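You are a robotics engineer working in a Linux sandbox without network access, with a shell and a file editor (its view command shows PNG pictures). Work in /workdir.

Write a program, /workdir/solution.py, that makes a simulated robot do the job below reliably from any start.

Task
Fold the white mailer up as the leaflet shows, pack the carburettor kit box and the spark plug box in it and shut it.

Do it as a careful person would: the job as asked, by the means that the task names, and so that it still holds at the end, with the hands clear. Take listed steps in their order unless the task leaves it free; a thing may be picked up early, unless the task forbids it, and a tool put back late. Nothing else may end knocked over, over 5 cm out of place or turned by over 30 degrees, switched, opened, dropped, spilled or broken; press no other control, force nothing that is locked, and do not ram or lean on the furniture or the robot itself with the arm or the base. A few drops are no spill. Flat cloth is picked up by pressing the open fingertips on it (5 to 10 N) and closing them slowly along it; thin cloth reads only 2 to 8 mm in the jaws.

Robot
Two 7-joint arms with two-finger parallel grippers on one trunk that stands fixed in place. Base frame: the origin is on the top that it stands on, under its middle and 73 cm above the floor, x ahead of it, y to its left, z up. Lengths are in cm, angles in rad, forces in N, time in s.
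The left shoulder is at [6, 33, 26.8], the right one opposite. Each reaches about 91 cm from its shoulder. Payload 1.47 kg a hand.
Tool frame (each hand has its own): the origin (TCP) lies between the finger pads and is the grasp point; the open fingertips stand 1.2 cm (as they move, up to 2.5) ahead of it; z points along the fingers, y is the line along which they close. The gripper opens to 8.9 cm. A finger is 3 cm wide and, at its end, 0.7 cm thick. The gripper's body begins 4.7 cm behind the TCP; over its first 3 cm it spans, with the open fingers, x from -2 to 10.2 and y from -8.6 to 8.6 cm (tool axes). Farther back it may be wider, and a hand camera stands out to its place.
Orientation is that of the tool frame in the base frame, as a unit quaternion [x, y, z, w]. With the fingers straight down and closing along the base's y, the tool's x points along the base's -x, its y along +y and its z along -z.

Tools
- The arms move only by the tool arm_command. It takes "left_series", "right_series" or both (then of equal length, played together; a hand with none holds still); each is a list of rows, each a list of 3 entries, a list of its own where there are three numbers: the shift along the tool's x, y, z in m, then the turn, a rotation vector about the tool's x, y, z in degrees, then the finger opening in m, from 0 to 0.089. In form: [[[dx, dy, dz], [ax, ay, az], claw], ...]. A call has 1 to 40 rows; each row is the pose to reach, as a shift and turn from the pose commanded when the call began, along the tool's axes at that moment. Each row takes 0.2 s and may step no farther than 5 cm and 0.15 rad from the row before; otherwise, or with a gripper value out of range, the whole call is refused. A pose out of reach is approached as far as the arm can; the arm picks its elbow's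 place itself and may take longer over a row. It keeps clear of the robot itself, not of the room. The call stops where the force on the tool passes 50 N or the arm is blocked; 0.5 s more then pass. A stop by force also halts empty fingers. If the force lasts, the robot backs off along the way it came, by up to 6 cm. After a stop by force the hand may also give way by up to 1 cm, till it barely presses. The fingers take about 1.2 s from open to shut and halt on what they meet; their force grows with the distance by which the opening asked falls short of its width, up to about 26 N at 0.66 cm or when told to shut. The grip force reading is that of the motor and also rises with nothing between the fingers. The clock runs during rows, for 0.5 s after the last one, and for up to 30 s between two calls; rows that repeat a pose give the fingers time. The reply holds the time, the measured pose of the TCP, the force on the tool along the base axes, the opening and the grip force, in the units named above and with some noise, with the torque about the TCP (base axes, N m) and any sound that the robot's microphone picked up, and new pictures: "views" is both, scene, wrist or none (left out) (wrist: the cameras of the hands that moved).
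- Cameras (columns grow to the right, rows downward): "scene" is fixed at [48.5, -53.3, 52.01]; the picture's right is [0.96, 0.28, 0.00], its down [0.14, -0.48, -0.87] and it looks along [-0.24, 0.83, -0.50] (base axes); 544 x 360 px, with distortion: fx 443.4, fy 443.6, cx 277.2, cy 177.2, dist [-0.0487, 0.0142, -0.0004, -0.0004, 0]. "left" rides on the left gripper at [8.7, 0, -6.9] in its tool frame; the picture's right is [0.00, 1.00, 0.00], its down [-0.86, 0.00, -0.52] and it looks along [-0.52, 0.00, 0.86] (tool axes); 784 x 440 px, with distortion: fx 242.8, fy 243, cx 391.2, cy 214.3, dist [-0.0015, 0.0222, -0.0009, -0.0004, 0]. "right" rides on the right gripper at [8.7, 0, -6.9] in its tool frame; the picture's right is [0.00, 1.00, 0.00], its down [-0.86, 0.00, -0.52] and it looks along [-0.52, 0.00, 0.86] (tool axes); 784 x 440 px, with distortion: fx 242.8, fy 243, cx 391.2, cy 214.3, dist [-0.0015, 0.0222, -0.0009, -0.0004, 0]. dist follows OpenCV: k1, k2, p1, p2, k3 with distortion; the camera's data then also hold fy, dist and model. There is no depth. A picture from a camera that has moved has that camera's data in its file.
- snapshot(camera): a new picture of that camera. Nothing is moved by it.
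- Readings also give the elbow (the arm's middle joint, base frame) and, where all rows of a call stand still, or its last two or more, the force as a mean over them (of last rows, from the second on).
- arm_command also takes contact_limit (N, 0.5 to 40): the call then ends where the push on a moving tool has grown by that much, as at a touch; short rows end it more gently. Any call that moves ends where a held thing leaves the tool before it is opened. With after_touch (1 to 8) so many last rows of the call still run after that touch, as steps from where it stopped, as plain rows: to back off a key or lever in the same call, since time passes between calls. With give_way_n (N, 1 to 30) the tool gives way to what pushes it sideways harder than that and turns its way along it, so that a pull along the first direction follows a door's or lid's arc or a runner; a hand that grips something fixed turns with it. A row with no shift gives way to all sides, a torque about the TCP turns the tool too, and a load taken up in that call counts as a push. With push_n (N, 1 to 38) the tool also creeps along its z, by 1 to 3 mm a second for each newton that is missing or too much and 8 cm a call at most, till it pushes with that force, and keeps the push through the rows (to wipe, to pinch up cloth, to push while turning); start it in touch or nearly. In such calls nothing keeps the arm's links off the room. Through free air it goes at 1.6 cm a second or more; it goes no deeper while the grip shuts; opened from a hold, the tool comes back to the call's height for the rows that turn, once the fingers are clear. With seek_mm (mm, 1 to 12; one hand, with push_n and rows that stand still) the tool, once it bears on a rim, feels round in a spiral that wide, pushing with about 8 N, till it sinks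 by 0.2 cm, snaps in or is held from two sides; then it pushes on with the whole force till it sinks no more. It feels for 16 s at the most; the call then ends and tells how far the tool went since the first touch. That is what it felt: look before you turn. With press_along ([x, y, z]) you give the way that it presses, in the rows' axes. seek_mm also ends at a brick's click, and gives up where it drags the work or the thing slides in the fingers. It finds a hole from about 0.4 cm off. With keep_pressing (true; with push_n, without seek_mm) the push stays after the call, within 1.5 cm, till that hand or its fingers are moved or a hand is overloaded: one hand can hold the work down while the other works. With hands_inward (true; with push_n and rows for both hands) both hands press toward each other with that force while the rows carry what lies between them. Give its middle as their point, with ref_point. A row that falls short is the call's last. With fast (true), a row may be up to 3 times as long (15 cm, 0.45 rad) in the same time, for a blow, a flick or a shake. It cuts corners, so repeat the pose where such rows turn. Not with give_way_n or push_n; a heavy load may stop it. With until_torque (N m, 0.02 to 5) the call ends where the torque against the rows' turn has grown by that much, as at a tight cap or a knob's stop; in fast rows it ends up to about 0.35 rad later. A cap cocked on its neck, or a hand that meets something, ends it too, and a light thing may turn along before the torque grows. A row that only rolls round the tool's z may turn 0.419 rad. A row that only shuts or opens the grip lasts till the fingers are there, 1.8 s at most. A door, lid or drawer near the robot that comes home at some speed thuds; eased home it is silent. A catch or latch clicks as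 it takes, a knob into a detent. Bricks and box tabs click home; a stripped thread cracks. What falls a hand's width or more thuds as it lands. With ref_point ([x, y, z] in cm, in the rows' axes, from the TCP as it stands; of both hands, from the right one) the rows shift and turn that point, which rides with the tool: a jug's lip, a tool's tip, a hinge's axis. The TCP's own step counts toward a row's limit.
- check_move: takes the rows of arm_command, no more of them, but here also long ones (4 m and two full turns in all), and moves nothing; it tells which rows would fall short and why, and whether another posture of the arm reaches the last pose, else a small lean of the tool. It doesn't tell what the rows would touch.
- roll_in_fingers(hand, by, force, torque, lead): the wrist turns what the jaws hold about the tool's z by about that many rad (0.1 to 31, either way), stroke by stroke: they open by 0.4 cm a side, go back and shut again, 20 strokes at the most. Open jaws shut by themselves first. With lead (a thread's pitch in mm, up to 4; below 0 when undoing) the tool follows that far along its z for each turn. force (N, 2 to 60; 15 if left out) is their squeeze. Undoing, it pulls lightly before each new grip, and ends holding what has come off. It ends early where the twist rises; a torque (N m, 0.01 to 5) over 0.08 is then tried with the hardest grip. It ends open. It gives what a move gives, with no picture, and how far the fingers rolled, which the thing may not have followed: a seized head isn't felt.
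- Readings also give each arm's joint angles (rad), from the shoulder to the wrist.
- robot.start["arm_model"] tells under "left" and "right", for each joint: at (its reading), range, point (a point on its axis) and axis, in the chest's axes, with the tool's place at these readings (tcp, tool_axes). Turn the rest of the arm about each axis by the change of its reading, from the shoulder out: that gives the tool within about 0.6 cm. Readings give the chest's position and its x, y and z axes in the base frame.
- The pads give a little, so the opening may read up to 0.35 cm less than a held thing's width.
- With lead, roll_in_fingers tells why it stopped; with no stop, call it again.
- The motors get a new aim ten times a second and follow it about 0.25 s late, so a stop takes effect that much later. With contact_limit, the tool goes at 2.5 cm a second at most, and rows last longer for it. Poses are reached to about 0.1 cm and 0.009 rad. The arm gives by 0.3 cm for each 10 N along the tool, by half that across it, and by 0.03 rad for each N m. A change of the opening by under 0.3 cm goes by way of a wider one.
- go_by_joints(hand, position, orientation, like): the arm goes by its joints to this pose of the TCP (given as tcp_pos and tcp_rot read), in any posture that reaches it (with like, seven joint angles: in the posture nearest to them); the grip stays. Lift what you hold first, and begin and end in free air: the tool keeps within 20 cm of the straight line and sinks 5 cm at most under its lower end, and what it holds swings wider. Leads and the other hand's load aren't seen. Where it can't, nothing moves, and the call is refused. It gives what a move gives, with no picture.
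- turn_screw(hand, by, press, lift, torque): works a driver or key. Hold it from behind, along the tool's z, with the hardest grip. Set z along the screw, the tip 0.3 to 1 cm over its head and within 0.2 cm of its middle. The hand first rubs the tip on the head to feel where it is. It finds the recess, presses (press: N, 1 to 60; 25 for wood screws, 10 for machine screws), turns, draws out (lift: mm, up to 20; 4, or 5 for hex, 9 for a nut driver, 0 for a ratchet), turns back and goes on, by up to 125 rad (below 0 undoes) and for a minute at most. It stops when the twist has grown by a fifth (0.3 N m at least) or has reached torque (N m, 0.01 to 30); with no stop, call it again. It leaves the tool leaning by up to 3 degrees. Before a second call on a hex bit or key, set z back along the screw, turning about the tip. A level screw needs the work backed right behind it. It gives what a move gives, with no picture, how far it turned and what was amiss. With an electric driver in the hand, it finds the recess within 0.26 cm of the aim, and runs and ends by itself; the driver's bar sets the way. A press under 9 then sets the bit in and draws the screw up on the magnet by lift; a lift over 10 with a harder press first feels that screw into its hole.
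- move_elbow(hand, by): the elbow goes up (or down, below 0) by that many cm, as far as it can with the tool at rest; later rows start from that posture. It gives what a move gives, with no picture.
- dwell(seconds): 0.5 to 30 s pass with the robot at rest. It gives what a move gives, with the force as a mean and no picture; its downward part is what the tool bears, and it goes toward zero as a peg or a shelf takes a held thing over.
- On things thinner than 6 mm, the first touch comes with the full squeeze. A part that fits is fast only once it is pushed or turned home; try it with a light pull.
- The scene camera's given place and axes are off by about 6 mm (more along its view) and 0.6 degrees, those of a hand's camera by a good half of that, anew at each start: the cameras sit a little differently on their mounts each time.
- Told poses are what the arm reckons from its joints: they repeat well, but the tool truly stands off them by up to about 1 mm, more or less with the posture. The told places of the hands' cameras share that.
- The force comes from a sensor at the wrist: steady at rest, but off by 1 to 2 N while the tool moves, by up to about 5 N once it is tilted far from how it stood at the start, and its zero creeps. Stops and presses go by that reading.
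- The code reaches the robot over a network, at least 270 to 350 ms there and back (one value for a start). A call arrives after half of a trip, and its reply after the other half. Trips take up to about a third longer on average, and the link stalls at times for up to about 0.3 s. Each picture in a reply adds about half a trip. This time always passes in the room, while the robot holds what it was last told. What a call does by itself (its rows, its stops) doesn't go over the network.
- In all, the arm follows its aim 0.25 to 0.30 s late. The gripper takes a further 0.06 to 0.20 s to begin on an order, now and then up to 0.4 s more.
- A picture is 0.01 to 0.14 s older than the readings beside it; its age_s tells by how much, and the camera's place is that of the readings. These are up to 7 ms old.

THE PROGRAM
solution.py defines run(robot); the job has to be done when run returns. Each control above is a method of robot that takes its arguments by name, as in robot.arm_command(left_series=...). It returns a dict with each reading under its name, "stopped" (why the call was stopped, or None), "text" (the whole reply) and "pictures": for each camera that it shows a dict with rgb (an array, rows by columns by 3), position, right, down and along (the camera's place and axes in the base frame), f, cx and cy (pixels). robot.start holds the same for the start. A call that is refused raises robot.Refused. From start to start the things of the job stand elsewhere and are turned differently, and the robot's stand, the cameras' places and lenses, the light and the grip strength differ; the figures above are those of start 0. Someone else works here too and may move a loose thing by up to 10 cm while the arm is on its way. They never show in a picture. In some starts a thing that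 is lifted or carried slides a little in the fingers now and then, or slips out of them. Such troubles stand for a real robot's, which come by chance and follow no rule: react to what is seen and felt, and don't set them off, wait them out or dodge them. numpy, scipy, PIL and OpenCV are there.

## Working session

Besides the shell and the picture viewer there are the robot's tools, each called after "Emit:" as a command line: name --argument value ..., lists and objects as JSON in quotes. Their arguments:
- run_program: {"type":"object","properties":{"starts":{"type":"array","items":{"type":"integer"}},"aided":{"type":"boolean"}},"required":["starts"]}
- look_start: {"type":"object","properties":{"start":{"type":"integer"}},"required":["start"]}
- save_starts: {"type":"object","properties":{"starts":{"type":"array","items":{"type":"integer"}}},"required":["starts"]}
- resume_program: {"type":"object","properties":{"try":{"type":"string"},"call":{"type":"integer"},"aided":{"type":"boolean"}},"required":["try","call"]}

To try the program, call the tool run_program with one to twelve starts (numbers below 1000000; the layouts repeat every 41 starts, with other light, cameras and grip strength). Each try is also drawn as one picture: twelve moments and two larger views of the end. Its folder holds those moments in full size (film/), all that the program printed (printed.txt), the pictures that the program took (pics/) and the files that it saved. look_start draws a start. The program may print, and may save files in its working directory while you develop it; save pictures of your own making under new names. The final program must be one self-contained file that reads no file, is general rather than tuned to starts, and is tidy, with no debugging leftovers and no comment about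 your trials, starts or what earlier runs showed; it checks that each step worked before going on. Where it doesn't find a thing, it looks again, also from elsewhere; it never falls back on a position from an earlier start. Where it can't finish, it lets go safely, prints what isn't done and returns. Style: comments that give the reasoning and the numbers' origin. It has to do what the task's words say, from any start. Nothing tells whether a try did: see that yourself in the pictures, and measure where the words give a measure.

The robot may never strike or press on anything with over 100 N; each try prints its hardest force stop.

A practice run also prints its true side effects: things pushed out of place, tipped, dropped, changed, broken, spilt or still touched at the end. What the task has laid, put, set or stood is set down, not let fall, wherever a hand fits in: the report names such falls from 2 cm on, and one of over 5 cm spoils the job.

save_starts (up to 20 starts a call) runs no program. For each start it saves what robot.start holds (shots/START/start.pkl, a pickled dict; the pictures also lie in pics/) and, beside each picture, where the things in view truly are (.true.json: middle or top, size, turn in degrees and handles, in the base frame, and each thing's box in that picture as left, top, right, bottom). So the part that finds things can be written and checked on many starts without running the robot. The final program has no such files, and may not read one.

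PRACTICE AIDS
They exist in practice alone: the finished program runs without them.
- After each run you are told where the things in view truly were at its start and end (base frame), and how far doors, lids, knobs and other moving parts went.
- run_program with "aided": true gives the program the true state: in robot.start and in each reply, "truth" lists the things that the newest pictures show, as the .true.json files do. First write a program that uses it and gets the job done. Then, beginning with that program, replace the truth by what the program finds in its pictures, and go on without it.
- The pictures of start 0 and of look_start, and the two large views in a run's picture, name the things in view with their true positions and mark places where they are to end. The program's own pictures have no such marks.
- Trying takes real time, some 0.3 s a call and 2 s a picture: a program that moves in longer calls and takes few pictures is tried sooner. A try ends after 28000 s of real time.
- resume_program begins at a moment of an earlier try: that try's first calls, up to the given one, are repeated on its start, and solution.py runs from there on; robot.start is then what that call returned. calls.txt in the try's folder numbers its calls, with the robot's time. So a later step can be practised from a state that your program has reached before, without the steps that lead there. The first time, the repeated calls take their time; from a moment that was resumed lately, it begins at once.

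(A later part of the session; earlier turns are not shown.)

```bash
cd /workdir && ls . src dev && wc -l src/* dev/h.py && cat runs/056_start31/log.txt | cut -c1-220 | head -120
```

```text
.:
dev
pics
runs
shots
solution.py
src
start0

dev:
base.py
c1.py
c2.py
c3.py
e1.py
e10.py
e11.py
e12.py
e13.py
e14.py
e2.py
e3.py
e4.py
e5.py
e6.py
e7.py
e8.py
e9.py
exp1.py
geo.py
h.py
lay.png
lay.py
m.py
m_054.py
mk.py
mk.sh
mont.py
pr.sh
st.py
t1.py
t2.py
tools.py
v.png
vt.py

src:
a_head.py
b_arms.py
c_card.py
d_eyes.py
f_job.py
  158 src/a_head.py
  181 src/b_arms.py
  199 src/c_card.py
  176 src/d_eyes.py
  631 src/f_job.py
   75 dev/h.py
 1420 total
== survey 0 0.0
1 3.3 home:764 survey:770 l[30.04, 35.97, 24.0] F[-0.1, 0.7, 0.2] w8.89 q4=2.681 q7=-0.112 el[-12.0, 31.0, 50.0] []
2 4.4 dtogether:1401 home:764 l[30.03, 36.01, 23.97] F[-0.2, 0.7, 0.1] w8.89 q4=2.681 q7=-0.112 el[-12.0, 31.0, 50.0] ["left joints allow a turn about the tool's z of: [4.363, -4.538]"]
3 8.2 home:764 survey:770 r[29.95, -36.01, 24.02] F[-0.1, -0.3, 0.3] w8.89 q4=2.683 q7=-0.12 el[-12.0, -31.0, 50.0] []
4 9.3 dtogether:1401 home:764 r[29.96, -36.0, 24.04] F[0.1, 0.0, 0.0] w8.89 q4=2.683 q7=-0.12 el[-12.0, -31.0, 50.0] ["right joints allow a turn about the tool's z of: [4.538, -4.363]"]
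7 12.8 dtogether:1401 survey:776 l[29.98, 13.96, 12.99] F[0.0, 0.0, -0.3] w8.89 q4=2.74 q7=0.414 el[-4.0, 32.0, 55.0] ["left joints allow a turn about the tool's z of: [4.538, -3.142]"]
9 17.1 dtogether:1401 survey:776 l[27.01, 10.04, 19.98] F[0.1, 0.0, 0.3] w8.89 q4=2.812 q7=-1.11 el[-6.0, 43.0, 52.0] ["left joints allow a turn about the tool's z of: [3.142, -4.712]"]
11 21.3 dtogether:1401 survey:776 l[31.99, 7.97, 13.98] F[-0.2, -0.4, 0.4] w8.89 q4=2.171 q7=-2.731 el[12.0, 27.0, 55.0] ["left joints allow a turn about the tool's z of: [0.349, -5.76]"]
13 25.9 home:764 survey:778 l[29.98, 36.02, 23.99] F[-0.2, 0.0, -0.3] w8.89 q4=2.684 q7=-0.12 el[-12.0, 31.0, 50.0] []
14 29.2 dtogether:1401 survey:776 r[29.99, 4.07, 13.04] F[0.0, 0.1, 0.3] w8.89 q4=2.292 q7=1.056 el[11.0, -28.0, 56.0] ["right joints allow a turn about the tool's z of: [1.92, -4.712]"]
16 33.4 dtogether:1401 survey:776 r[27.03, 7.99, 20.04] F[-0.4, 0.5, 0.0] w8.89 q4=2.407 q7=-0.897 el[3.0, -31.0, 56.0] ["right joints allow a turn about the tool's z of: [4.363, -2.269]"]
18 37.7 dtogether:1401 survey:776 r[32.02, 10.04, 13.96] F[-1.2, 1.0, -0.5] w8.89 q4=1.686 q7=-2.278 el[22.0, -23.0, 50.0] ["right joints allow a turn about the tool's z of: [5.585, -1.571]"]
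20 41.8 home:764 survey:778 r[30.01, -36.0, 23.96] F[0.1, 0.1, 0.4] w8.89 q4=2.684 q7=-0.115 el[-12.0, -31.0, 50.0] []
== make_room 20 41.8
== grip_front_wall 20 41.8
21 58.4 grip_front_wall:1024 run:1415 r[23.68, -0.41, 16.36] F[0.1, 0.0, 0.3] w8.89 q4=2.625 q7=-0.883 el[3.0, -37.0, 56.0] []
22 60.6 dtogether:1401 grip_front_wall:1024 r[23.65, -0.43, 16.35] F[0.0, 0.2, 0.0] w0.0 q4=2.632 q7=-0.878 el[3.0, -37.0, 56.0] ["right joints allow a turn about the tool's z of: [4.887, -2.967]"]
23 62.7 grip_front_wall:1025 run:1415 l[37.65, 7.41, 16.66] F[-0.2, -0.2, -0.2] w8.89 q4=2.327 q7=-0.492 el[8.0, 32.0, 57.0] []
24 64.6 dtogether:1401 grip_front_wall:1025 l[37.77, 7.46, 16.61] F[-0.5, 0.0, -0.4] w3.15 q4=2.327 q7=-0.492 el[8.0, 32.0, 56.0] ["left joints allow a turn about the tool's z of: [2.443, -3.491]"]
25 66.3 dtogether:1401 press:967 r[23.66, -0.42, 5.83] F[0.1, 0.1, 0.1] w0.0 q4=2.724 q7=-0.738 el[8.0, -30.0, 56.0] ["right joints allow a turn about the tool's z of: [3.84, -2.269]"]
26 68.5 dtogether:1401 press:968 r[23.7, -0.45, 3.51] F[0.0, 0.2, 0.0] w0.0 q4=2.723 q7=-0.651 el[9.0, -28.0, 56.0] ["right joints allow a turn about the tool's z of: [3.665, -2.443]"]
27 70.6 dtogether:1401 press:972 r[23.73, -0.36, 2.7] F[-1.7, -3.1, 8.6] w0.0 q4=2.716 q7=-0.606 el[10.0, -27.0, 56.0] ["right joints allow a turn about the tool's z of: [4.887, -2.443]"]
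28 72.3 dtogether:1401 press:972 r[23.73, -0.34, 2.66] F[-2.2, -8.3, 21.7] w0.0 q4=2.716 q7=-0.59 el[10.0, -27.0, 56.0] ["right joints allow a turn about the tool's z of: [4.887, -2.618]"]
29 73.8 dtogether:1401 press:972 r[23.73, -0.33, 2.66] F[-3.1, -10.3, 28.0] w0.0 q4=2.716 q7=-0.585 el[10.0, -27.0, 56.0] ["right joints allow a turn about the tool's z of: [4.887, -2.618]"]
32 77.4 dtogether:1401 pry:987 l[35.64, 6.32, 3.27] F[-0.4, 0.0, -0.3] w3.15 q4=2.473 q7=-0.501 el[14.0, 27.0, 55.0] ["left joints allow a turn about the tool's z of: [2.618, -3.665]"]
33 80.7 dtogether:1401 pry:989 l[34.58, 5.71, 2.73] F[6.3, 5.3, -0.1] w3.31 q4=2.496 q7=-0.459 el[14.0, 26.0, 55.0] ["left joints allow a turn about the tool's z of: [3.491, -3.665]"]
34 82.4 dtogether:1401 pry:994 l[34.49, 5.68, 3.29] F[9.4, 6.5, -0.6] w3.34 q4=2.496 q7=-0.45 el[14.0, 27.0, 55.0] ["left joints allow a turn about the tool's z of: [2.618, -3.665]"]
35 84.1 dtogether:1401 pry:994 l[34.34, 5.61, 4.26] F[9.2, 5.9, -1.0] w3.34 q4=2.498 q7=-0.443 el[13.0, 27.0, 55.0] ["left joints allow a turn about the tool's z of: [2.618, -3.491]"]
36 85.8 dtogether:1401 pry:994 l[34.04, 5.42, 5.18] F[8.8, 6.5, 0.1] w3.34 q4=2.499 q7=-0.429 el[12.0, 28.0, 55.0] ["left joints allow a turn about the tool's z of: [2.618, -3.491]"]
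37 87.1 dtogether:1401 grip_front_wall:1030 l[36.03, 6.54, 4.43] F[-0.2, -0.1, 0.1] w3.15 q4=2.396 q7=-0.721 el[15.0, 27.0, 55.0] ["left joints allow a turn about the tool's z of: [2.443, -3.84]"]
38 88.8 dtogether:1401 pry:987 l[36.01, 6.58, 3.5] F[-0.2, -0.2, 0.0] w3.15 q4=2.4 q7=-0.728 el[15.0, 27.0, 54.0] ["left joints allow a turn about the tool's z of: [2.443, -3.84]"]
39 91.9 dtogether:1401 pry:989 l[34.83, 5.84, 3.14] F[4.0, 3.4, 0.1] w3.27 q4=2.426 q7=-0.703 el[15.0, 27.0, 54.0] ["left joints allow a turn about the tool's z of: [2.443, -3.84]"]
40 93.6 dtogether:1401 pry:994 l[34.82, 5.85, 3.82] F[5.0, 4.2, -0.4] w3.27 q4=2.403 q7=-0.752 el[15.0, 27.0, 54.0] ["left joints allow a turn about the tool's z of: [3.316, -3.84]"]
41 95.2 dtogether:1401 pry:994 l[35.04, 5.97, 4.79] F[4.6, 1.6, -2.0] w3.27 q4=2.29 q7=-0.918 el[17.0, 27.0, 54.0] ["left joints allow a turn about the tool's z of: [3.316, -4.014]"]
42 96.9 dtogether:1401 pry:994 l[35.05, 6.0, 5.84] F[3.4, 1.0, -1.9] w3.23 q4=2.175 q7=-1.011 el[20.0, 27.0, 52.0] ["left joints allow a turn about the tool's z of: [2.094, -4.189]"]
43 100.0 dtogether:1401 grip_front_wall:1032 l[33.49, 5.09, 4.32] F[2.1, 1.1, 0.2] w0.27 q4=2.232 q7=-1.014 el[20.0, 27.0, 52.0] ["left joints allow a turn about the tool's z of: [2.094, -4.189]"]
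44 101.5 dtogether:1401 grip_front_wall:1036 r[23.62, -0.42, 13.71] F[-0.1, -0.1, -0.1] w0.0 q4=2.669 q7=-0.881 el[4.0, -36.0, 56.0] ["right joints allow a turn about the tool's z of: [4.887, -2.793]"]
45 104.1 home:764 grip_front_wall:1037 r[29.96, -36.0, 24.02] F[-0.2, 0.0, 0.4] w0.0 q4=2.684 q7=-0.117 el[-12.0, -31.0, 50.0] []
== crease_back_wall 45 104.1
46 106.8 dtogether:1401 carry:1007 l[34.61, 18.34, 4.3] F[-0.1, -2.5, 4.2] w0.27 q4=2.632 q7=-1.051 el[14.0, 32.0, 56.0] ["left joints allow a turn about the tool's z of: [1.92, -4.014]"]
47 109.8 dtogether:1401 crease_back_wall:1049 r[21.88, -1.76, 16.34] F[-0.3, 0.5, 0.3] w0.0 q4=2.733 q7=0.819 el[-11.0, -33.0, 51.0] ["right joints allow a turn about the tool's z of: [2.443, -5.236]"]
50 113.8 dtogether:1401 press:967 r[21.91, 2.19, 5.66] F[-0.9, 0.6, 0.2] w0.0 q4=2.66 q7=-0.574 el[-0.0, -25.0, 55.0] ["right joints allow a turn about the tool's z of: [4.363, -2.443]"]
51 116.1 dtogether:1401 press:968 r[22.02, 2.15, 3.37] F[-0.7, 0.8, 0.2] w0.0 q4=2.669 q7=-0.531 el[-3.0, -22.0, 53.0] ["right joints allow a turn about the tool's z of: [4.363, -3.665]"]
52 118.2 dtogether:1401 press:972 r[21.99, 2.17, 2.5] F[-2.1, -0.8, 7.3] w0.0 q4=2.669 q7=-0.522 el[-4.0, -21.0, 52.0] ["right joints allow a turn about the tool's z of: [4.363, -3.665]"]
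53 119.7 dtogether:1401 press:972 r[22.02, 2.18, 2.4] F[-3.5, -2.6, 15.6] w0.0 q4=2.67 q7=-0.524 el[-4.0, -21.0, 52.0] ["right joints allow a turn about the tool's z of: [4.363, -3.665]"]
54 124.0 dtogether:1401 crease_back_wall:1061 l[29.43, 4.58, 15.75] F[-0.7, 2.9, 2.3] w0.3 q4=2.564 q7=0.208 el[0.0, 32.0, 56.0] ["left joints allow a turn about the tool's z of: [3.491, -3.316]"]
55 128.9 dtogether:1401 crease_back_wall:1062 r[30.06, -36.0, 23.98] F[0.2, 0.2, 0.3] w0.0 q4=2.683 q7=-0.028 el[-13.0, -34.0, 50.0] ["right joints allow a turn about the tool's z of: [4.538, -4.363]"]
56 136.9 dtogether:1401 crease_back_wall:1063 l[34.64, 18.38, 4.29] F[-0.3, -1.2, 2.2] w0.27 q4=2.632 q7=-1.044 el[14.0, 32.0, 55.0] ["left joints allow a turn about the tool's z of: [1.92, -4.014]"]
57 139.6 dtogether:1401 carry:1007 l[32.69, 13.18, 5.22] F[0.1, 1.9, 1.0] w0.27 q4=2.588 q7=0.894 el[10.0, 29.0, 56.0] ["left joints allow a turn about the tool's z of: [3.84, -2.094]"]
58 142.1 dtogether:1401 carry:1007 l[34.44, 17.8, 4.66] F[-0.1, -1.0, 0.3] w0.27 q4=2.686 q7=-0.892 el[11.0, 32.0, 56.0] ["left joints allow a turn about the tool's z of: [2.094, -3.84]"]
== hold_front_upright 58 142.1
59 145.0 dtogether:1401 carry:1007 l[35.96, -0.78, 4.64] F[-0.5, -0.8, 0.4] w0.27 q4=2.047 q7=-0.859 el[21.0, 24.0, 51.0] ["left joints allow a turn about the tool's z of: [3.142, -4.189]"]
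60 148.2 dtogether:1401 hold_front_upright:1072 r[31.8, -20.18, 14.75] F[-1.7, 1.4, -0.2] w0.0 q4=2.7 q7=-0.709 el[2.0, -38.0, 56.0] ["right joints allow a turn about the tool's z of: [3.84, -3.665]"]
63 159.2 dtogether:1401 hold_front_upright:1074 l[32.1, 10.45, 4.51] F[-0.6, -1.6, 0.7] w0.27 q4=2.62 q7=-1.569 el[14.0, 31.0, 56.0] ["left joints allow a turn about the tool's z of: [1.396, -4.538]"]
64 161.9 dtogether:1401 carry:1007 l[29.61, 9.37, 5.2] F[-0.6, -0.2, 1.2] w0.27 q4=2.84 q7=-1.84 el[6.0, 31.0, 56.0] ["left joints allow a turn about the tool's z of: [1.222, -4.887]"]
65 163.0 dtogether:1401 carry:1007 l[29.96, 9.52, 5.14] F[0.3, -0.7, 1.0] w0.27 q4=2.841 q7=-1.747 el[6.0, 31.0, 56.0] ["left joints allow a turn about the tool's z of: [1.222, -4.712]"]
== clasp_ears 67 163.0
68 173.7 dtogether:1401 fold_ears:1110 r[32.81, -7.4, 5.02] F[-0.4, 0.1, 0.2] w0.0 q4=2.611 q7=-0.773 el[12.0, -29.0, 56.0] ["right joints allow a turn about the tool's z of: [3.84, -2.269]"]
69 177.6 dtogether:1401 fold_ears:1110 r[35.43, -13.2, 6.68] F[-1.9, 1.9, -0.3] w0.0 q4=2.531 q7=-1.059 el[15.0, -29.0, 55.0] ["right joints allow a turn about the tool's z of: [4.189, -1.92]"]
70 179.3 dtogether:1401 clasp_ears:1121 r[32.63, -19.56, 14.79] F[-1.9, 1.6, 0.0] w0.0 q4=2.674 q7=-0.698 el[3.0, -38.0, 56.0] ["right joints allow a turn about the tool's z of: [3.84, -3.665]"]
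73 185.6 dtogether:1401 clasp_ears:1125 r[30.15, -6.88, 6.74] F[-0.5, 0.8, -0.1] w0.0 q4=2.347 q7=0.264 el[13.0, -26.0, 55.0] ["right joints allow a turn about the tool's z of: [2.793, -3.316]"]
```

```bash
cd /workdir && cat src/a_head.py src/b_arms.py
```

```text
"""Fold a roll-end mailer, pack two small boxes in it and shut it.

Lengths are in cm, angles in degrees and forces in N unless a name says otherwise.
Places on the mailer are given in its own frame: the origin lies under the middle of its
floor, u points to the front wall, v along that wall and z up.  The left hand works on the
+v side and the right hand on the -v side; `side` is +1 or -1 accordingly.
"""
import itertools
import re
from collections import namedtuple

import cv2
import numpy as np
from scipy.ndimage import map_coordinates
from scipy.spatial.transform import Rotation

LEFT, RIGHT = 'left', 'right'
HAND = {1: LEFT, -1: RIGHT}
SIDE = {LEFT: 1, RIGHT: -1}
X, Y, Z = np.eye(3)


class Failed(Exception):
    """A step did not work."""


def need(ok, why):
    if not ok:
        raise Failed(why)


# ---------------------------------------------------------------- geometry

Pose = namedtuple('Pose', 'p R claw')       # TCP, tool axes, finger opening; None keeps the last
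WAIT = Pose(None, None, None)


def claw(opening):
    return Pose(None, None, opening)


def sin(angle):
    return np.sin(np.radians(angle))


def cos(angle):
    return np.cos(np.radians(angle))


def wrap(angle):
    return (angle + 180) % 360 - 180


def unit(v):
    return np.asarray(v, float) / np.linalg.norm(v)


def units(rows):
    return rows / (np.linalg.norm(rows, axis=-1, keepdims=True) + 1e-9)


def dots(first, second):
    return (first * second).sum(-1)


def rot(axis, angle):
    return Rotation.from_rotvec(unit(axis) * np.radians(angle)).as_matrix()


def slope(angle):
    """The direction that rises by this angle from +u toward +z."""
    return np.array([cos(angle), 0, sin(angle)])


def steps(start, end, most):
    """Even steps of at most this size, without the start."""
    return np.linspace(start, end, int(np.ceil(abs(end - start) / most)) + 1)[1:]


def sided(side, u, v, z):
    return np.array([u, side * v, z], float)


def tool(camera, lean=0, toward=0):
    """Tool axes: fingers down, the camera on the side `camera`, the wrist leaning `toward`."""
    x = np.array([cos(camera), sin(camera), 0])
    return rot([-sin(toward), cos(toward), 0], lean) @ np.column_stack([x, np.cross(-Z, x), -Z])


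def tip_ahead(opening):
    """How far the fingertips stand ahead of the TCP: they swing on 5.5 cm links, from the
    stated 1.2 cm when open to 2.5 cm."""
    return np.sqrt(5.5 ** 2 - (opening / 2 - 0.9) ** 2) - 3.0


def tip_reach(axes, direction):
    """How far the corner of the shut fingertips (3 x 1.3 cm) stands out in a direction."""
    return 1.5 * abs(direction @ axes[:, 0]) + 0.65 * abs(direction @ axes[:, 1])


def backed(pose, distance):
    return pose._replace(p=pose.p - distance * pose.R[:, 2])


def raised(pose, height):
    return pose._replace(p=pose.p + height * Z)


class Frame:
    """A thing's place on the bench; yaw is the direction of its v axis."""

    def __init__(self, x, y, yaw):
        self.o = np.array([x, y, 0.0])
        self.yaw = yaw
        self.R = rot(Z, yaw - 90)

    def world(self, points):
        return self.o + np.asarray(points, float) @ self.R.T

    def local(self, points):
        return (np.asarray(points, float) - self.o) @ self.R

    def pose(self, tips, axes, width=0, opening=None):
        """The pose with the middle of the fingertips, `width` apart, at `tips`.  `opening` is
        what the fingers are told, where that differs from the width because they grip."""
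        axes = self.R @ axes
        return Pose(self.world(tips) - axes[:, 2] * tip_ahead(width), axes,
                    width if opening is None else opening)

    def carried(self, pose, to):
        """Where a pose goes when it rides along with this frame to another."""
        return Pose(to.world(self.local(pose.p)), to.R @ self.R.T @ pose.R, pose.claw)

    def swung(self, pose, pivot, axis, angle):
        """A pose turned about a line of this frame."""
        turn, pivot = rot(self.R @ axis, angle), self.world(pivot)
        return Pose(pivot + turn @ (pose.p - pivot), turn @ pose.R, pose.claw)

    def way_to(self, goal):
        turn = wrap(goal.yaw - self.yaw)
        count = int(max(abs(turn) / 5, np.linalg.norm(goal.o - self.o) / 2)) + 1
        return [Frame(*(self.o + (goal.o - self.o) * f)[:2], self.yaw + turn * f)
                for f in np.linspace(0, 1, count + 1)[1:]]

    def near(self, other, distance, angle):
        return np.linalg.norm(self.o - other.o) < distance and abs(wrap(self.yaw - other.yaw)) < angle


def segment_gaps(a, b, c, d):
    """Distances between the segments a-b and c-d; the arrays broadcast."""
    e, f, w = b - a, d - c, a - c
    ee, ff, ef, ew, fw = dots(e, e) + 1e-9, dots(f, f) + 1e-9, dots(e, f), dots(e, w), dots(f, w)
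    s = np.clip((ef * fw - ew * ff) / (ee * ff - ef * ef + 1e-9), 0, 1)
    t = np.clip((ef * s + fw) / ff, 0, 1)
    s = np.clip((ef * t - ew) / ee, 0, 1)
    return np.linalg.norm(w + s[..., None] * e - t[..., None] * f, axis=-1)


# ---------------------------------------------------------------- the arms

# The robot's body as capsules (end, end, radius), sized from the pictures: the pole between
# the arms with its foot and bracket, and the column under each shoulder.
POLE = [((0, 0, 0), (0, 0, 90), 1.8), ((0, 0, 0), (0, 0, 4), 4.5), ((-7, 0, 11), (5, 0, 11), 2.8)]
COLUMN = {hand: [((6, 33 * side, 0), (6, 33 * side, 27), 5.0), ((6, 33 * side, -4), (6, 33 * side, -3), 7.0)]
          for hand, side in SIDE.items()}
# Each hand waits here, high above its own side of the bench.
HOME = {hand: Pose(np.array([30.0, 36 * side, 24]), tool(0), None) for hand, side in SIDE.items()}


def hand_capsules(pose, with_camera=True):
    tip, half = tip_ahead(pose.claw), pose.claw / 2
    parts = [((0, -2.5, -7.4), (0, 2.5, -7.4), 3.1), ((0, 0, -11), (0, 0, -25), 4.8)]
    if with_camera:
        parts.append(((9.1, 0, -8.1), (6, 0, -10), 2.0))
    for s in (1, -1):
        knuckle = (0, s * (4.6 + 0.76 * half), -4.3 - 0.12 * half ** 2)
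        parts += [((x, s * (half + 0.4), tip - 0.5), (x, s * (half + 0.7), tip - 4.5), 0.9) for x in (-0.8, 0.8)]
        parts += [((0, s * (half + 1), tip - 4.5), knuckle, 1.2), (knuckle, (0, s * 4, -8.5), 1.2)]
    return [(pose.p + pose.R @ a, pose.p + pose.R @ b, r) for a, b, r in parts]


def capsule_gaps(first, second):
    a, b, r = (np.array(column, float) for column in zip(*first))
    c, d, s = (np.array(column, float) for column in zip(*second))
    return segment_gaps(a[:, None], b[:, None], c, d) - r[:, None] - s


class ArmModel:
    """The kinematics that the robot tells, to choose postures and to judge reach."""

    def __init__(self, hand, told, chest):
        self.hand, self.told, self.chest = hand, told, np.array(chest, float)
        self.limits = np.array(told['range'])

    def forward(self, angles):
        """The tool's place and axes, and a point and the direction of each joint's axis."""
        turn, shift, points, axes = np.eye(3), self.chest, [], []
        for axis, point, change in zip(self.told['axis'], self.told['point'], np.asarray(angles) - self.told['at']):
            points.append(turn @ point + shift)
            axes.append(turn @ unit(axis))
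            step = rot(axis, np.degrees(change))
            turn, shift = turn @ step, turn @ (point - step @ point) + shift
        return (turn @ self.told['tcp'] + shift, turn @ np.transpose(self.told['tool_axes']),
                np.array(points), np.array(axes))

    def posture(self, pose, start=None):
        """Joint angles (rad) for a pose, with the elbow up; None where they are not found.
        From the angles `start` the wrist turns on the short way, even past its end."""
        q = start
        if start is None:
            way = pose.p - self.chest - self.told['point'][0]
            q = np.array([np.arctan2(way[1], way[0]) * self.told['axis'][0][2], -0.2, 0, 2.0, 0, 1.3, 0])
            q[6] = max(np.linspace(-3, 3, 13), key=lambda a: np.trace(self.forward([*q[:6], a])[1].T @ pose.R))
        for count in range(60):
            p, R, points, axes = self.forward(q)
            miss = np.r_[(pose.p - p) / 30, Rotation.from_matrix(pose.R @ R.T).as_rotvec()]
            if count > 15 and np.linalg.norm(miss) < 0.003:
                return q if start is not None else np.r_[q[:6], np.radians(wrap(np.degrees(q[6])))]
            jacobian = np.vstack([np.cross(axes, p - points).T / 30, axes.T])
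            inverse = jacobian.T @ np.linalg.inv(jacobian @ jacobian.T + 1e-3 * np.eye(6))
            untwist = -q * [0, 0, 0.3, 0, 0.1, 0, 0]
            step = inverse @ miss + (np.eye(7) - inverse @ jacobian) @ untwist
            q = q + step * min(1, 0.3 / (np.abs(step).max() + 1e-9))
        return None

    def capsules(self, angles):
        p, R, points, _ = self.forward(angles)
        return [(points[1], points[2], 6.0), (points[3], points[4], 5.5), (points[4], p - 24 * R[:, 2], 5.0)]

    def ease(self, *poses):
        """The margin with which a run of poses is reached, below 0 where it is not: the least
        of the joints' distances from their ends (rad) and the gaps to the body (10 cm as 1)."""
        other, margins, q = COLUMN[HAND[-SIDE[self.hand]]], [], None
        for pose in poses:
            q = self.posture(pose, q)
            if q is None:
                return -1.0
            margins += [(q - self.limits[:, 0]).min(), (self.limits[:, 1] - q).min(),
                        capsule_gaps(self.capsules(q), POLE + other).min() / 10,
                        capsule_gaps(hand_capsules(pose), POLE + other + COLUMN[self.hand]).min() / 10]
        return min(margins)


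class Arms:
    """Moves the hands along poses in the base frame."""

    def __init__(self, robot):
        self.robot = robot
        self.reading = robot.start
        self.heard = ''
        self.model = {hand: ArmModel(hand, robot.start['arm_model'][hand], robot.start['chest position'])
                      for hand in SIDE}
        self.aim = {hand: self.pose(hand) for hand in SIDE}

    def pose(self, hand):
        return Pose(np.array(self.reading[hand + '_tcp_pos'], float),
                    Rotation.from_quat(self.reading[hand + '_tcp_rot']).as_matrix(), self.opening(hand))

    def opening(self, hand):
        return min(8.9, self.reading[hand + '_opening'])

    def force(self, hand):
        return np.array(self.reading[hand + '_contact_force'], float)

    def capsules(self, looking=None):
        """The whole robot as it stands, less the camera that is looking."""
        parts = list(POLE)
        for hand in SIDE:
            parts += COLUMN[hand] + self.model[hand].capsules(self.reading[hand + '_joint angles'])
            parts += hand_capsules(self.pose(hand), hand != looking)
        return parts

    def go(self, hand, *poses, step=4.0, **options):
        """Go through the poses, in rows of at most `step` cm.  True if the last was reached."""
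        return self.together({hand: poses}, step, **options)

    def together(self, ways, step=4.0, **options):
        paths = {hand: self.cut(self.aim[hand], poses, step) for hand, poses in ways.items()}
        length = max(map(len, paths.values()))
        paths = {hand: path + path[-1:] * (length - len(path)) for hand, path in paths.items()}
        for first in range(0, length, 40):
            self.reading = self.robot.arm_command(**options, **{
                hand + '_series': self.rows(hand, path[first:first + 40]) for hand, path in paths.items()})
            self.heard += self.reading['text']
            stopped, arrived = self.reading['stopped'], True
            for hand, path in paths.items():
                self.aim[hand] = path[first:first + 40][-1]
                # A pressing hand lags by up to 1 cm; beyond that the robot has dropped the aim.
                if stopped or np.linalg.norm(self.pose(hand).p - self.aim[hand].p) > 1.2:
                    self.aim[hand] = self.pose(hand)._replace(claw=self.aim[hand].claw)
                    arrived = False
            if stopped and 'held thing left' in stopped:
                # A flap that slides off a pushing finger gives this stop too.  Go on: the steps
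                # check their grips themselves.
                row = first + int(re.search(r'row (\d+)', stopped).group(1))
                return self.together({hand: path[min(row, length) - 1:] for hand, path in paths.items()}, step, **options)
            if not arrived:
                return False
        return True

    @staticmethod
    def cut(start, poses, step):
        path = []
        for pose in poses:
            pose = Pose(*(old if new is None else new for old, new in zip(start, pose)))
            turn = Rotation.from_matrix(start.R.T @ pose.R).as_rotvec()
            count = int(np.ceil(max(np.linalg.norm(pose.p - start.p) / step, np.linalg.norm(turn) / 0.13, 1)))
            path += [Pose(start.p + (pose.p - start.p) * f, start.R @ Rotation.from_rotvec(turn * f).as_matrix(), pose.claw)
                     for f in np.linspace(0, 1, count + 1)[1:]]
            start = pose
        return path

    def rows(self, hand, path):
        p, R, _ = self.aim[hand]
        return [[(R.T @ (pose.p - p) / 100).tolist(), Rotation.from_matrix(R.T @ pose.R).as_rotvec(degrees=True).tolist(),
                 float(np.clip(pose.claw / 100, 0, 0.089))] for pose in path]

    def travel(self, hand, pose):
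        """Go through free air by the joints.  That also undoes the twist which the elbow and
        the wrist gather over many rows.  Where the robot finds no way, go by the waiting place."""
        if not self.by_joints(hand, pose):
            need(self.by_joints(hand, HOME[hand]) and self.by_joints(hand, pose),
                 f'the {hand} hand cannot go to {np.round(pose.p)}')
        if pose.claw not in (None, self.aim[hand].claw):
            self.go(hand, claw(pose.claw))

    def by_joints(self, hand, pose):
        q = self.model[hand].posture(pose)
        try:
            self.reading = self.robot.go_by_joints(hand=hand, position=pose.p.tolist(), like=None if q is None else q.tolist(),
                                                   orientation=Rotation.from_matrix(pose.R).as_quat().tolist())
        except self.robot.Refused:
            return False
        stopped = self.reading['stopped']
        self.aim[hand] = (self.pose(hand) if stopped else pose)._replace(claw=self.aim[hand].claw)
        need(not stopped, f'the {hand} hand met something on its way')
        return True
```

```bash
cd /workdir && cat src/c_card.py src/d_eyes.py
```

```text
# ---------------------------------------------------------------- the things' shapes

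# Measured on the flat blank.  The card is 0.3 thick and folds about its middle.
CARD = 0.15                                 # half the thickness
HALF_DEPTH, HALF_WIDTH, HEIGHT = 5.15, 9.3, 6.3
LID_DEPTH, WING_HINGE, EAR_HINGE = 9.95, 8.2, 8.95

Panel = namedtuple('Panel', 'parent outline')       # the outline begins with the hinge


def make_panels():
    def strip(near, far, half):
        return [(near, -half), (near, half), (far, half), (far, -half)]

    panels = {'floor': Panel(None, strip(-HALF_DEPTH, HALF_DEPTH, HALF_WIDTH)),
              'front': Panel('floor', strip(HALF_DEPTH, 11.45, EAR_HINGE)),
              'back': Panel('floor', strip(-HALF_DEPTH, -11.45, EAR_HINGE)),
              'lid': Panel('back', strip(-11.45, -21.4, WING_HINGE)),
              'tuck': Panel('lid', [(-21.4, -7.75), (-21.4, 7.75), (-25.2, 7.75), (-26.55, 7.15), (-27.1, 5.8),
                                    (-27.1, -5.8), (-26.55, -7.15), (-25.2, -7.75)])}
    ear = [(11.3, EAR_HINGE), (5.5, EAR_HINGE), (5.5, 13.75), (9.6, 13.75), (11.15, 11.25)]
    one_side = {'front ear': ('front', ear),
                'back ear': ('back', [(-u, v) for u, v in ear]),
                'wing': ('lid', [(-20.8, WING_HINGE), (-11.7, WING_HINGE), (-12.15, 10.05), (-13.55, 12),
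                                 (-16.05, 13.6), (-18.9, 13.6)]),
                'outer': ('floor', [(u, v) for v, u in strip(HALF_WIDTH, 15.6, 5.27)]),
                'top': ('outer', [(u, v) for v, u in strip(15.6, 16.25, 4.9)]),
                'inner': ('top', [(u, v) for v, u in strip(16.25, 22.45, 4.77)])}
    for side in HAND:
        for name, (parent, outline) in one_side.items():
            panels[name, side] = Panel(parent if parent in panels else (parent, side), [(u, side * v) for u, v in outline])
    return {name: Panel(parent, np.array([(u, v, CARD) for u, v in outline])) for name, (parent, outline) in panels.items()}


PANELS = make_panels()


def inward_normals(outline):
    normals = np.cross(Z, np.roll(outline, -1, 0) - outline)
    normals /= np.linalg.norm(normals, axis=1)[:, None]
    return normals * np.sign((outline.mean(0) - outline[0]) @ normals[0])


def folded(folds):
    """Each panel's turn and shift in the mailer's frame, for fold angles by panel name."""
    placed = {'floor': (np.eye(3), np.zeros(3))}
    for name, (parent, outline) in list(PANELS.items())[1:]:
        turn, shift = placed[parent]
        if folds.get(name):
            bend = rot(np.cross(inward_normals(outline)[0], Z), folds[name])
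            turn, shift = turn @ bend, turn @ (outline[0] - bend @ outline[0]) + shift
        placed[name] = turn, shift
    return tuple(np.array(column) for column in zip(*placed.values()))


def make_edges():
    """Points every 0.4 cm on the flat blank's cut edges and creases: the panel's number, the
    place, the direction into the panel, and for a crease the number of the panel beyond."""
    names, rows = list(PANELS), []
    hinges = np.array([panel.outline[:2] for panel in list(PANELS.values())[1:]])
    for number, (parent, outline) in enumerate(PANELS.values()):
        for corner, (a, b, inward) in enumerate(zip(outline, np.roll(outline, -1, 0), inward_normals(outline))):
            count = int(np.linalg.norm(b - a) / 0.4)
            for point in a + (b - a) * (np.arange(count)[:, None] + 0.5) / count:
                if parent and corner == 0:
                    rows.append((number, point, inward, names.index(parent)))
                elif segment_gaps(point, point, hinges[:, 0], hinges[:, 1]).min() > 0.1:
                    in_notch = point[0] > 11.4 and abs(point[1]) < 1.1
                    rows += [] if in_notch else [(number, point, inward, -1)]
    return tuple(np.array(column) for column in zip(*rows))


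EDGE_PANEL, EDGE_POINT, EDGE_INWARD, EDGE_BEYOND = make_edges()


def turned(turns, vectors):
    return np.einsum('nij,nj->ni', turns, vectors)


class Mailer(Frame):
    """Where the mailer is and how it is folded.  `support` is the share of its edges that a
    picture showed where they should be."""

    def __init__(self, x, y, yaw, folds):
        super().__init__(x, y, yaw)
        self.folds, self.support = dict(folds), 0.0

    def at(self, frame, folds=()):
        return Mailer(*frame.o[:2], frame.yaw, {**self.folds, **dict(folds)})

    def changed(self, change, loose=()):
        return self.at(Frame(*self.o[:2] + change[:2], self.yaw + change[2]),
                       {name: self.folds.get(name, 0) + by for name, by in zip(loose, change[3:])})

    def panel(self, name):
        """The turn and shift that take a panel from the flat blank to its place in this frame."""
        turns, shifts = folded(self.folds)
        number = list(PANELS).index(name)
        return turns[number], shifts[number]

    def point_on(self, name, flat_point):
        turn, shift = self.panel(name)
        return turn @ flat_point + shift

    def pinch(self, name, flat_tips, flat_axes, opening=0):
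        """The pose that has a panel between the fingers; the grip is given on the flat blank."""
        return self.pose(self.point_on(name, flat_tips), self.panel(name)[0] @ flat_axes, max(opening, 2 * CARD), opening)

    def riding(self, name, pose, to):
        """Where a hand that holds a panel goes when the mailer is moved and folded as `to`."""
        (turn, shift), (new_turn, new_shift) = self.panel(name), to.panel(name)
        change = new_turn @ turn.T
        return Pose(to.world(change @ (self.local(pose.p) - shift) + new_shift), to.R @ change @ self.R.T @ pose.R, pose.claw)

    def bent(self, folds):
        return self.at(self, folds)

    def edges(self):
        turns, shifts = folded(self.folds)
        return turned(turns[EDGE_PANEL], EDGE_POINT) + shifts[EDGE_PANEL]

    def edges_seen_from(self, eye):
        """The edges that show: their numbers, the offset from the card's middle to the line
        that is seen, the direction across that line toward the card, and whether the card
        ends there (else it is a ridge between two faces)."""
        turns, shifts = folded(self.folds)
        points = self.edges()
        inward, normal = turned(turns[EDGE_PANEL], EDGE_INWARD), turns[EDGE_PANEL][:, :, 2]
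        beyond = turned(turns[EDGE_BEYOND], -EDGE_INWARD)
        ray = units(self.local(eye) - points)
        across = units(np.cross(ray, np.cross(normal, inward)))
        across *= np.sign(dots(across, inward))[:, None]

        crease = EDGE_BEYOND >= 0
        rim = crease & (dots(across, beyond) > 0)
        face = np.where(crease[:, None], units(inward + beyond), normal)
        offset = CARD * np.where(rim[:, None], -across, face * np.sign(dots(face, ray))[:, None])
        shows = np.where(crease, dots(inward, beyond) > -cos(30), dots(across, inward) > 0.15)
        shows &= ~self.hides(points + offset, ray)
        return np.flatnonzero(shows), offset[shows], across[shows], (~crease | rim)[shows]

    def hides(self, points, rays):
        """Whether a panel lies on the rays from these points (in the mailer's frame)."""
        hidden = np.zeros(len(points), bool)
        for turn, shift, panel in zip(*folded(self.folds), PANELS.values()):
            start, way = (points - shift) @ turn, rays @ turn
            run = (CARD - start[:, 2]) / (way[:, 2] + 1e-9)
            normals = inward_normals(panel.outline)
            inside = ((start + run[:, None] * way) @ normals.T - dots(panel.outline, normals)).min(1)
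            hidden |= (run > 0.2) & (inside > -0.1)
        return hidden

    @staticmethod
    def tint(view):
        """The card is hardly ever as warm in colour as the bench, and mostly brighter."""
        return -view.warmth / 0.4 + 0.3 * view.light


# The two things to pack, as measured: length, width and height, and which way their colour
# differs from the bench's.
Kind = namedtuple('Kind', 'name size warm')
CARBURETTOR_KIT = Kind('carburettor kit box', (8.0, 4.8, 1.8), 1)
SPARK_PLUG = Kind('spark plug box', (8.2, 2.4, 2.1), -1)


class Carton(Frame):
    """A small box lying flat, with its length along u."""

    def __init__(self, x, y, yaw, kind, lift=0.0):
        super().__init__(x, y, yaw)
        self.kind, self.lift, self.support = kind, lift, 0.0
        self.length, self.width, self.height = kind.size
        along = np.linspace(-0.9, 0.9, 12)[:, None]
        self.faces = np.repeat([(a * first, b * second) for first, second in ((Y, Z), (X, Z), (X, Y))
                                for a in (1, -1) for b in (1, -1)], len(along), 0)
        self.way = np.cross(self.faces[:, 0], self.faces[:, 1])
        self.unit_points = self.faces.sum(1) + self.way * np.tile(along, (12, 1))

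    def at(self, frame):
        return Carton(*frame.o[:2], frame.yaw, self.kind, self.lift)

    def changed(self, change, loose=()):
        return self.at(Frame(*self.o[:2] + change[:2], self.yaw + change[2]))

    def edges(self):
        return (self.unit_points + Z) * self.kind.size / 2 + self.lift * Z

    def edges_seen_from(self, eye):
        ray = units(self.local(eye) - self.edges())
        shows = np.flatnonzero(np.maximum(dots(ray, self.faces[:, 0]), dots(ray, self.faces[:, 1])) > 0)
        across = units(np.cross(ray, self.way))
        across *= -np.sign(dots(across, self.faces.sum(1)))[:, None]
        ends = dots(ray, self.faces[:, 0]) * dots(ray, self.faces[:, 1]) < 0
        return shows, np.zeros((len(shows), 3)), across[shows], ends[shows]

    def tint(self, view):
        return self.kind.warm * view.warmth / 0.6


# ---------------------------------------------------------------- seeing

class View:
    """A hand camera's picture.  `error` is how the camera truly sits off its told place:
    a shift (cm) and a turn (degrees) along its own axes."""

    def __init__(self, hand, picture, robot_parts, error):
        self.hand, self.picture, self.error = hand, picture, error
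        self.parts = [np.array(column, float) for column in zip(*robot_parts)]
        self.told_axes = np.column_stack([picture['right'], picture['down'], picture['along']])
        # Logarithms make an edge as strong in the shade as in the light.
        colour = np.log(picture['rgb'].astype(np.float32) + 8)
        self.light = cv2.GaussianBlur(colour.mean(2), (0, 0), 0.7)
        self.warmth = cv2.GaussianBlur(colour[:, :, 0] - colour[:, :, 2], (0, 0), 0.9)

    @property
    def eye(self):
        return self.picture['position'] + self.told_axes @ self.error[:3]

    def project(self, points, error=None):
        error = self.error if error is None else error
        seen = ((points - self.picture['position']) @ self.told_axes - error[:3]) \
            @ Rotation.from_rotvec(error[3:], degrees=True).as_matrix()
        depth = np.maximum(seen[..., 2], 0.1)
        x, y = np.clip(seen[..., 0] / depth, -2, 2), np.clip(seen[..., 1] / depth, -2, 2)
        k1, k2, p1, p2, k3 = self.picture['dist']
        r2 = x * x + y * y
        bulge = 1 + r2 * (k1 + r2 * (k2 + r2 * k3))
        return np.stack([self.picture['cx'] + self.picture['f'] * (x * bulge + 2 * p1 * x * y + p2 * (r2 + 2 * x * x)),
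                         self.picture['cy'] + self.picture['fy'] * (y * bulge + 2 * p2 * x * y + p1 * (r2 + 2 * y * y))], -1)

    def point_at(self, pixel, height):
        """Roughly where a pixel's ray comes down to a height."""
        x, y = (np.array(pixel) - [self.picture['cx'], self.picture['cy']]) / self.picture['f']
        ray = self.told_axes @ [*np.array([x, y]) / (1 + self.picture['dist'][1] * (x * x + y * y) ** 2 * 0.8), 1]
        return self.eye + ray * (height - self.eye[2]) / min(ray[2], -0.01)

    def inside(self, pixels):
        return ((pixels > 3) & (pixels < np.array(self.light.shape[::-1]) - 4)).all(-1)

    def sees(self, points):
        """Whether the points are in the picture with no part of the robot before them."""
        a, b, radius = self.parts
        return self.inside(self.project(points)) & (segment_gaps(points[:, None], self.eye, a, b) > radius).all(1)

    @staticmethod
    def sample(image, pixels):
        return map_coordinates(image, [pixels[..., 1], pixels[..., 0]], order=1, mode='nearest')


def search_places(views, thing, reach, turn, pitch):
    """The three likeliest places on a grid within `reach` cm and `turn` degrees: there, pairs
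    of points astride the thing's outline differ most in the thing's own tint."""
    shifts = np.arange(-reach, reach + 0.01, pitch)
    shifts = np.stack(np.meshgrid(shifts, shifts, [0.0]), -1).reshape(-1, 1, 3)
    turn_pitch = np.degrees(pitch / np.linalg.norm(thing.edges()[:, :2], axis=1).max()) * 1.3
    yaws = thing.yaw + np.linspace(-turn, turn, 2 * int(np.ceil(turn / turn_pitch)) + 1)
    scores = np.zeros((len(yaws), len(shifts)))
    for view in views:
        tint = thing.tint(view)
        for row, yaw in enumerate(yaws):
            turned_thing = thing.changed([0, 0, yaw - thing.yaw])
            numbers, offset, across, ends = turned_thing.edges_seen_from(view.eye)
            keep = np.flatnonzero(ends)[::int(3 * pitch) + 1]
            points = (thing.edges()[numbers] + offset)[keep]
            inner, outer = (view.project(turned_thing.world(points + s * pitch * across[keep]) + shifts) for s in (0.8, -0.8))
            step = np.clip(view.sample(tint, inner) - view.sample(tint, outer), -0.5, 1)
            scores[row] += (step * view.inside(inner) * view.inside(outer)).sum(1)
    found = []
    for index in np.argsort(-scores, axis=None)[:200]:
        row, column = np.unravel_index(index, scores.shape)
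        place = thing.changed([*shifts[column, 0, :2], yaws[row] - thing.yaw])
        if len(found) < 3 and not any(place.near(other, 2.1 * pitch, 2.1 * turn_pitch) for other in found):
            found.append(place)
    return found


def match_edges(view, thing, window):
    """Look across each edge that should show, `window` cm either way, for its line in the
    picture.  Gives the edges, the lines' normals (cm per px), the misses (cm) and weights."""
    numbers, offset, across, ends = thing.edges_seen_from(view.eye)
    points = thing.world(thing.edges()[numbers] + offset)
    keep = view.sees(points)
    numbers, offset, across, ends, points = (column[keep] for column in (numbers, offset, across @ thing.R.T, ends, points))
    pixels = view.project(points)
    along = units(view.project(points + 0.1 * np.cross(across, units(points - view.eye))) - pixels)
    normal = (view.project(points + 0.1 * across) - pixels) / 0.1
    normal -= along * dots(normal, along)[:, None]
    scale = np.linalg.norm(normal, axis=1)[:, None] + 1e-9
    normal /= scale

    span = np.maximum(window * scale, 2.5)
    grid = np.linspace(-1, 1, 21)
    line = pixels[:, None] + (span * grid)[..., None] * normal[:, None]
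    half = (np.maximum(1.0, span / 12) * normal)[:, None]
    light, warmth = (np.mean([view.sample(image, line + half + k * along[:, None])
                              - view.sample(image, line - half + k * along[:, None]) for k in (-2, 0, 2)], 0)
                     for image in (view.light, view.warmth))
    if isinstance(thing, Mailer):
        # The card's brown cut face lies beside its edge: prefer the step toward white.
        light, warmth = np.where(ends[:, None], [np.maximum(light, -0.5 * light), np.minimum(warmth, 0)], [light, 0 * warmth])
    strength = np.hypot(light, 1.5 * warmth)
    peaks = (strength[:, 1:-1] >= strength[:, :-2]) & (strength[:, 1:-1] >= strength[:, 2:])
    merit = peaks * strength[:, 1:-1] / (strength[:, 1:-1] + 0.1) * np.exp(-grid[1:-1] ** 2 / 2)
    best, row = merit.argmax(1) + 1, np.arange(len(points))
    before, top, after = (strength[row, best + k] for k in (-1, 0, 1))
    peak = grid[best] + 0.05 * np.clip((after - before) / (2 * top - before - after + 1e-9), -1, 1)
    weight = merit.any(1) * top ** 2 / (top ** 2 + 0.07 ** 2)
    return numbers, offset, normal / scale, peak * (span / scale)[:, 0], weight


def refine(views, thing, loose=(), calibrate=False, widest=1.0):
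    """Fit the place and the `loose` folds to the pictures' edges, in ever narrower windows.
    With `calibrate` the cameras' errors are fitted too, in place."""
    errors = {view.hand: view.error for view in views} if calibrate else {}
    own = 3 + len(loose)
    # The cameras' errors are expected to be about 0.4 cm and 0.4 degrees, as told.
    spread = np.r_[1, 1, 5, [8] * len(loose), [0.4] * 6 * len(errors)]
    for window in np.geomspace(widest, 0.15, 8):
        shapes = [thing] + [thing.changed(change, loose) for change in 0.1 * np.eye(own)]
        shapes = [(shape, shape.edges()) for shape in shapes]
        jacobian, misses, weights = [], [], []
        for view in views:
            numbers, offset, normal, miss, weight = match_edges(view, thing, window)
            points = [shape.world(edges[numbers] + offset) for shape, edges in shapes]
            moved = [view.project(p) for p in points[1:]]
            moved += [view.project(points[0], view.error + change * (hand == view.hand))
                      for hand in errors for change in 0.1 * np.eye(6)]
            jacobian.append(dots(np.array(moved) - view.project(points[0]), normal).T / 0.1)
            misses.append(miss)
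            weights.append(weight)
        jacobian, misses, weights = map(np.concatenate, (jacobian, misses, weights))
        change, so_far = np.zeros(len(spread)), np.concatenate([np.zeros(own), *errors.values()])
        for _ in range(5):
            # Neighbouring points share their errors, so each counts as if good to 0.3 cm only.
            trust = weights / (1 + ((misses - jacobian @ change) / (0.35 * window)) ** 2) / 0.3 ** 2
            change = np.linalg.solve((jacobian.T * trust) @ jacobian + np.diag(spread ** -2.0),
                                     jacobian.T @ (trust * misses) - so_far / spread ** 2)
        thing = thing.changed(change[:own], loose)
        for error, by in zip(errors.values(), change[own:].reshape(-1, 6)):
            error += by
    thing.support = (weights * (np.abs(misses - jacobian @ change) < 0.12)).sum() / max(len(weights), 60)
    return thing


def coloured(view, kind):
    """The pixels that have a carton's colour: far yellower than the bench, or blue."""
    if kind.warm < 0:
        return view.warmth < -0.5
    return view.warmth > np.median(np.r_[view.warmth[view.warmth > 0.3], 0.7]) + 0.55


def find_carton(views, kind, lift=0.0):
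    """The best fit of a carton to a patch of its colour, or None."""
    found = []
    for view in views:
        mask = coloured(view, kind)
        _, _, stats, middles = cv2.connectedComponentsWithStats(cv2.morphologyEx(np.uint8(mask), cv2.MORPH_CLOSE, np.ones((5, 5))))
        for area, middle in zip(stats[1:, cv2.CC_STAT_AREA], middles[1:]):
            place = view.point_at(middle, lift + 1.4)
            # The area that its top would cover, seen squarely from this far along the view.
            depth = (place - view.eye) @ view.picture['along']
            share = area / (kind.size[0] * kind.size[1] * (view.picture['f'] / depth) ** 2)
            if not (0.15 < share < 4 and -8 < place[0] < 55 and abs(place[1]) < 78):
                continue
            carton = search_places([view], Carton(*place[:2], 0, kind, lift), 2.4, 90, 0.4)[0]
            carton = refine([view], carton, widest=0.5)
            top = carton.world(carton.edges()[carton.unit_points[:, 2] == 1] * [0.8, 0.7, 1])
            around = carton.world(carton.edges()[carton.unit_points[:, 2] == 1] * [1.5, 2.5, 1])
            inner, outer = (view.sample(np.float32(mask), view.project(points)).mean() for points in (top, around))
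            # A blue tray or shirt is as blue around such a place as on it.
            if carton.support > 0.45 and outer < 0.35 and view.sees(top).mean() > 0.7:
                found.append((carton.support + 0.3 * inner - 0.004 * depth, carton))
    return max(found, key=lambda entry: entry[0])[1] if found else None
```

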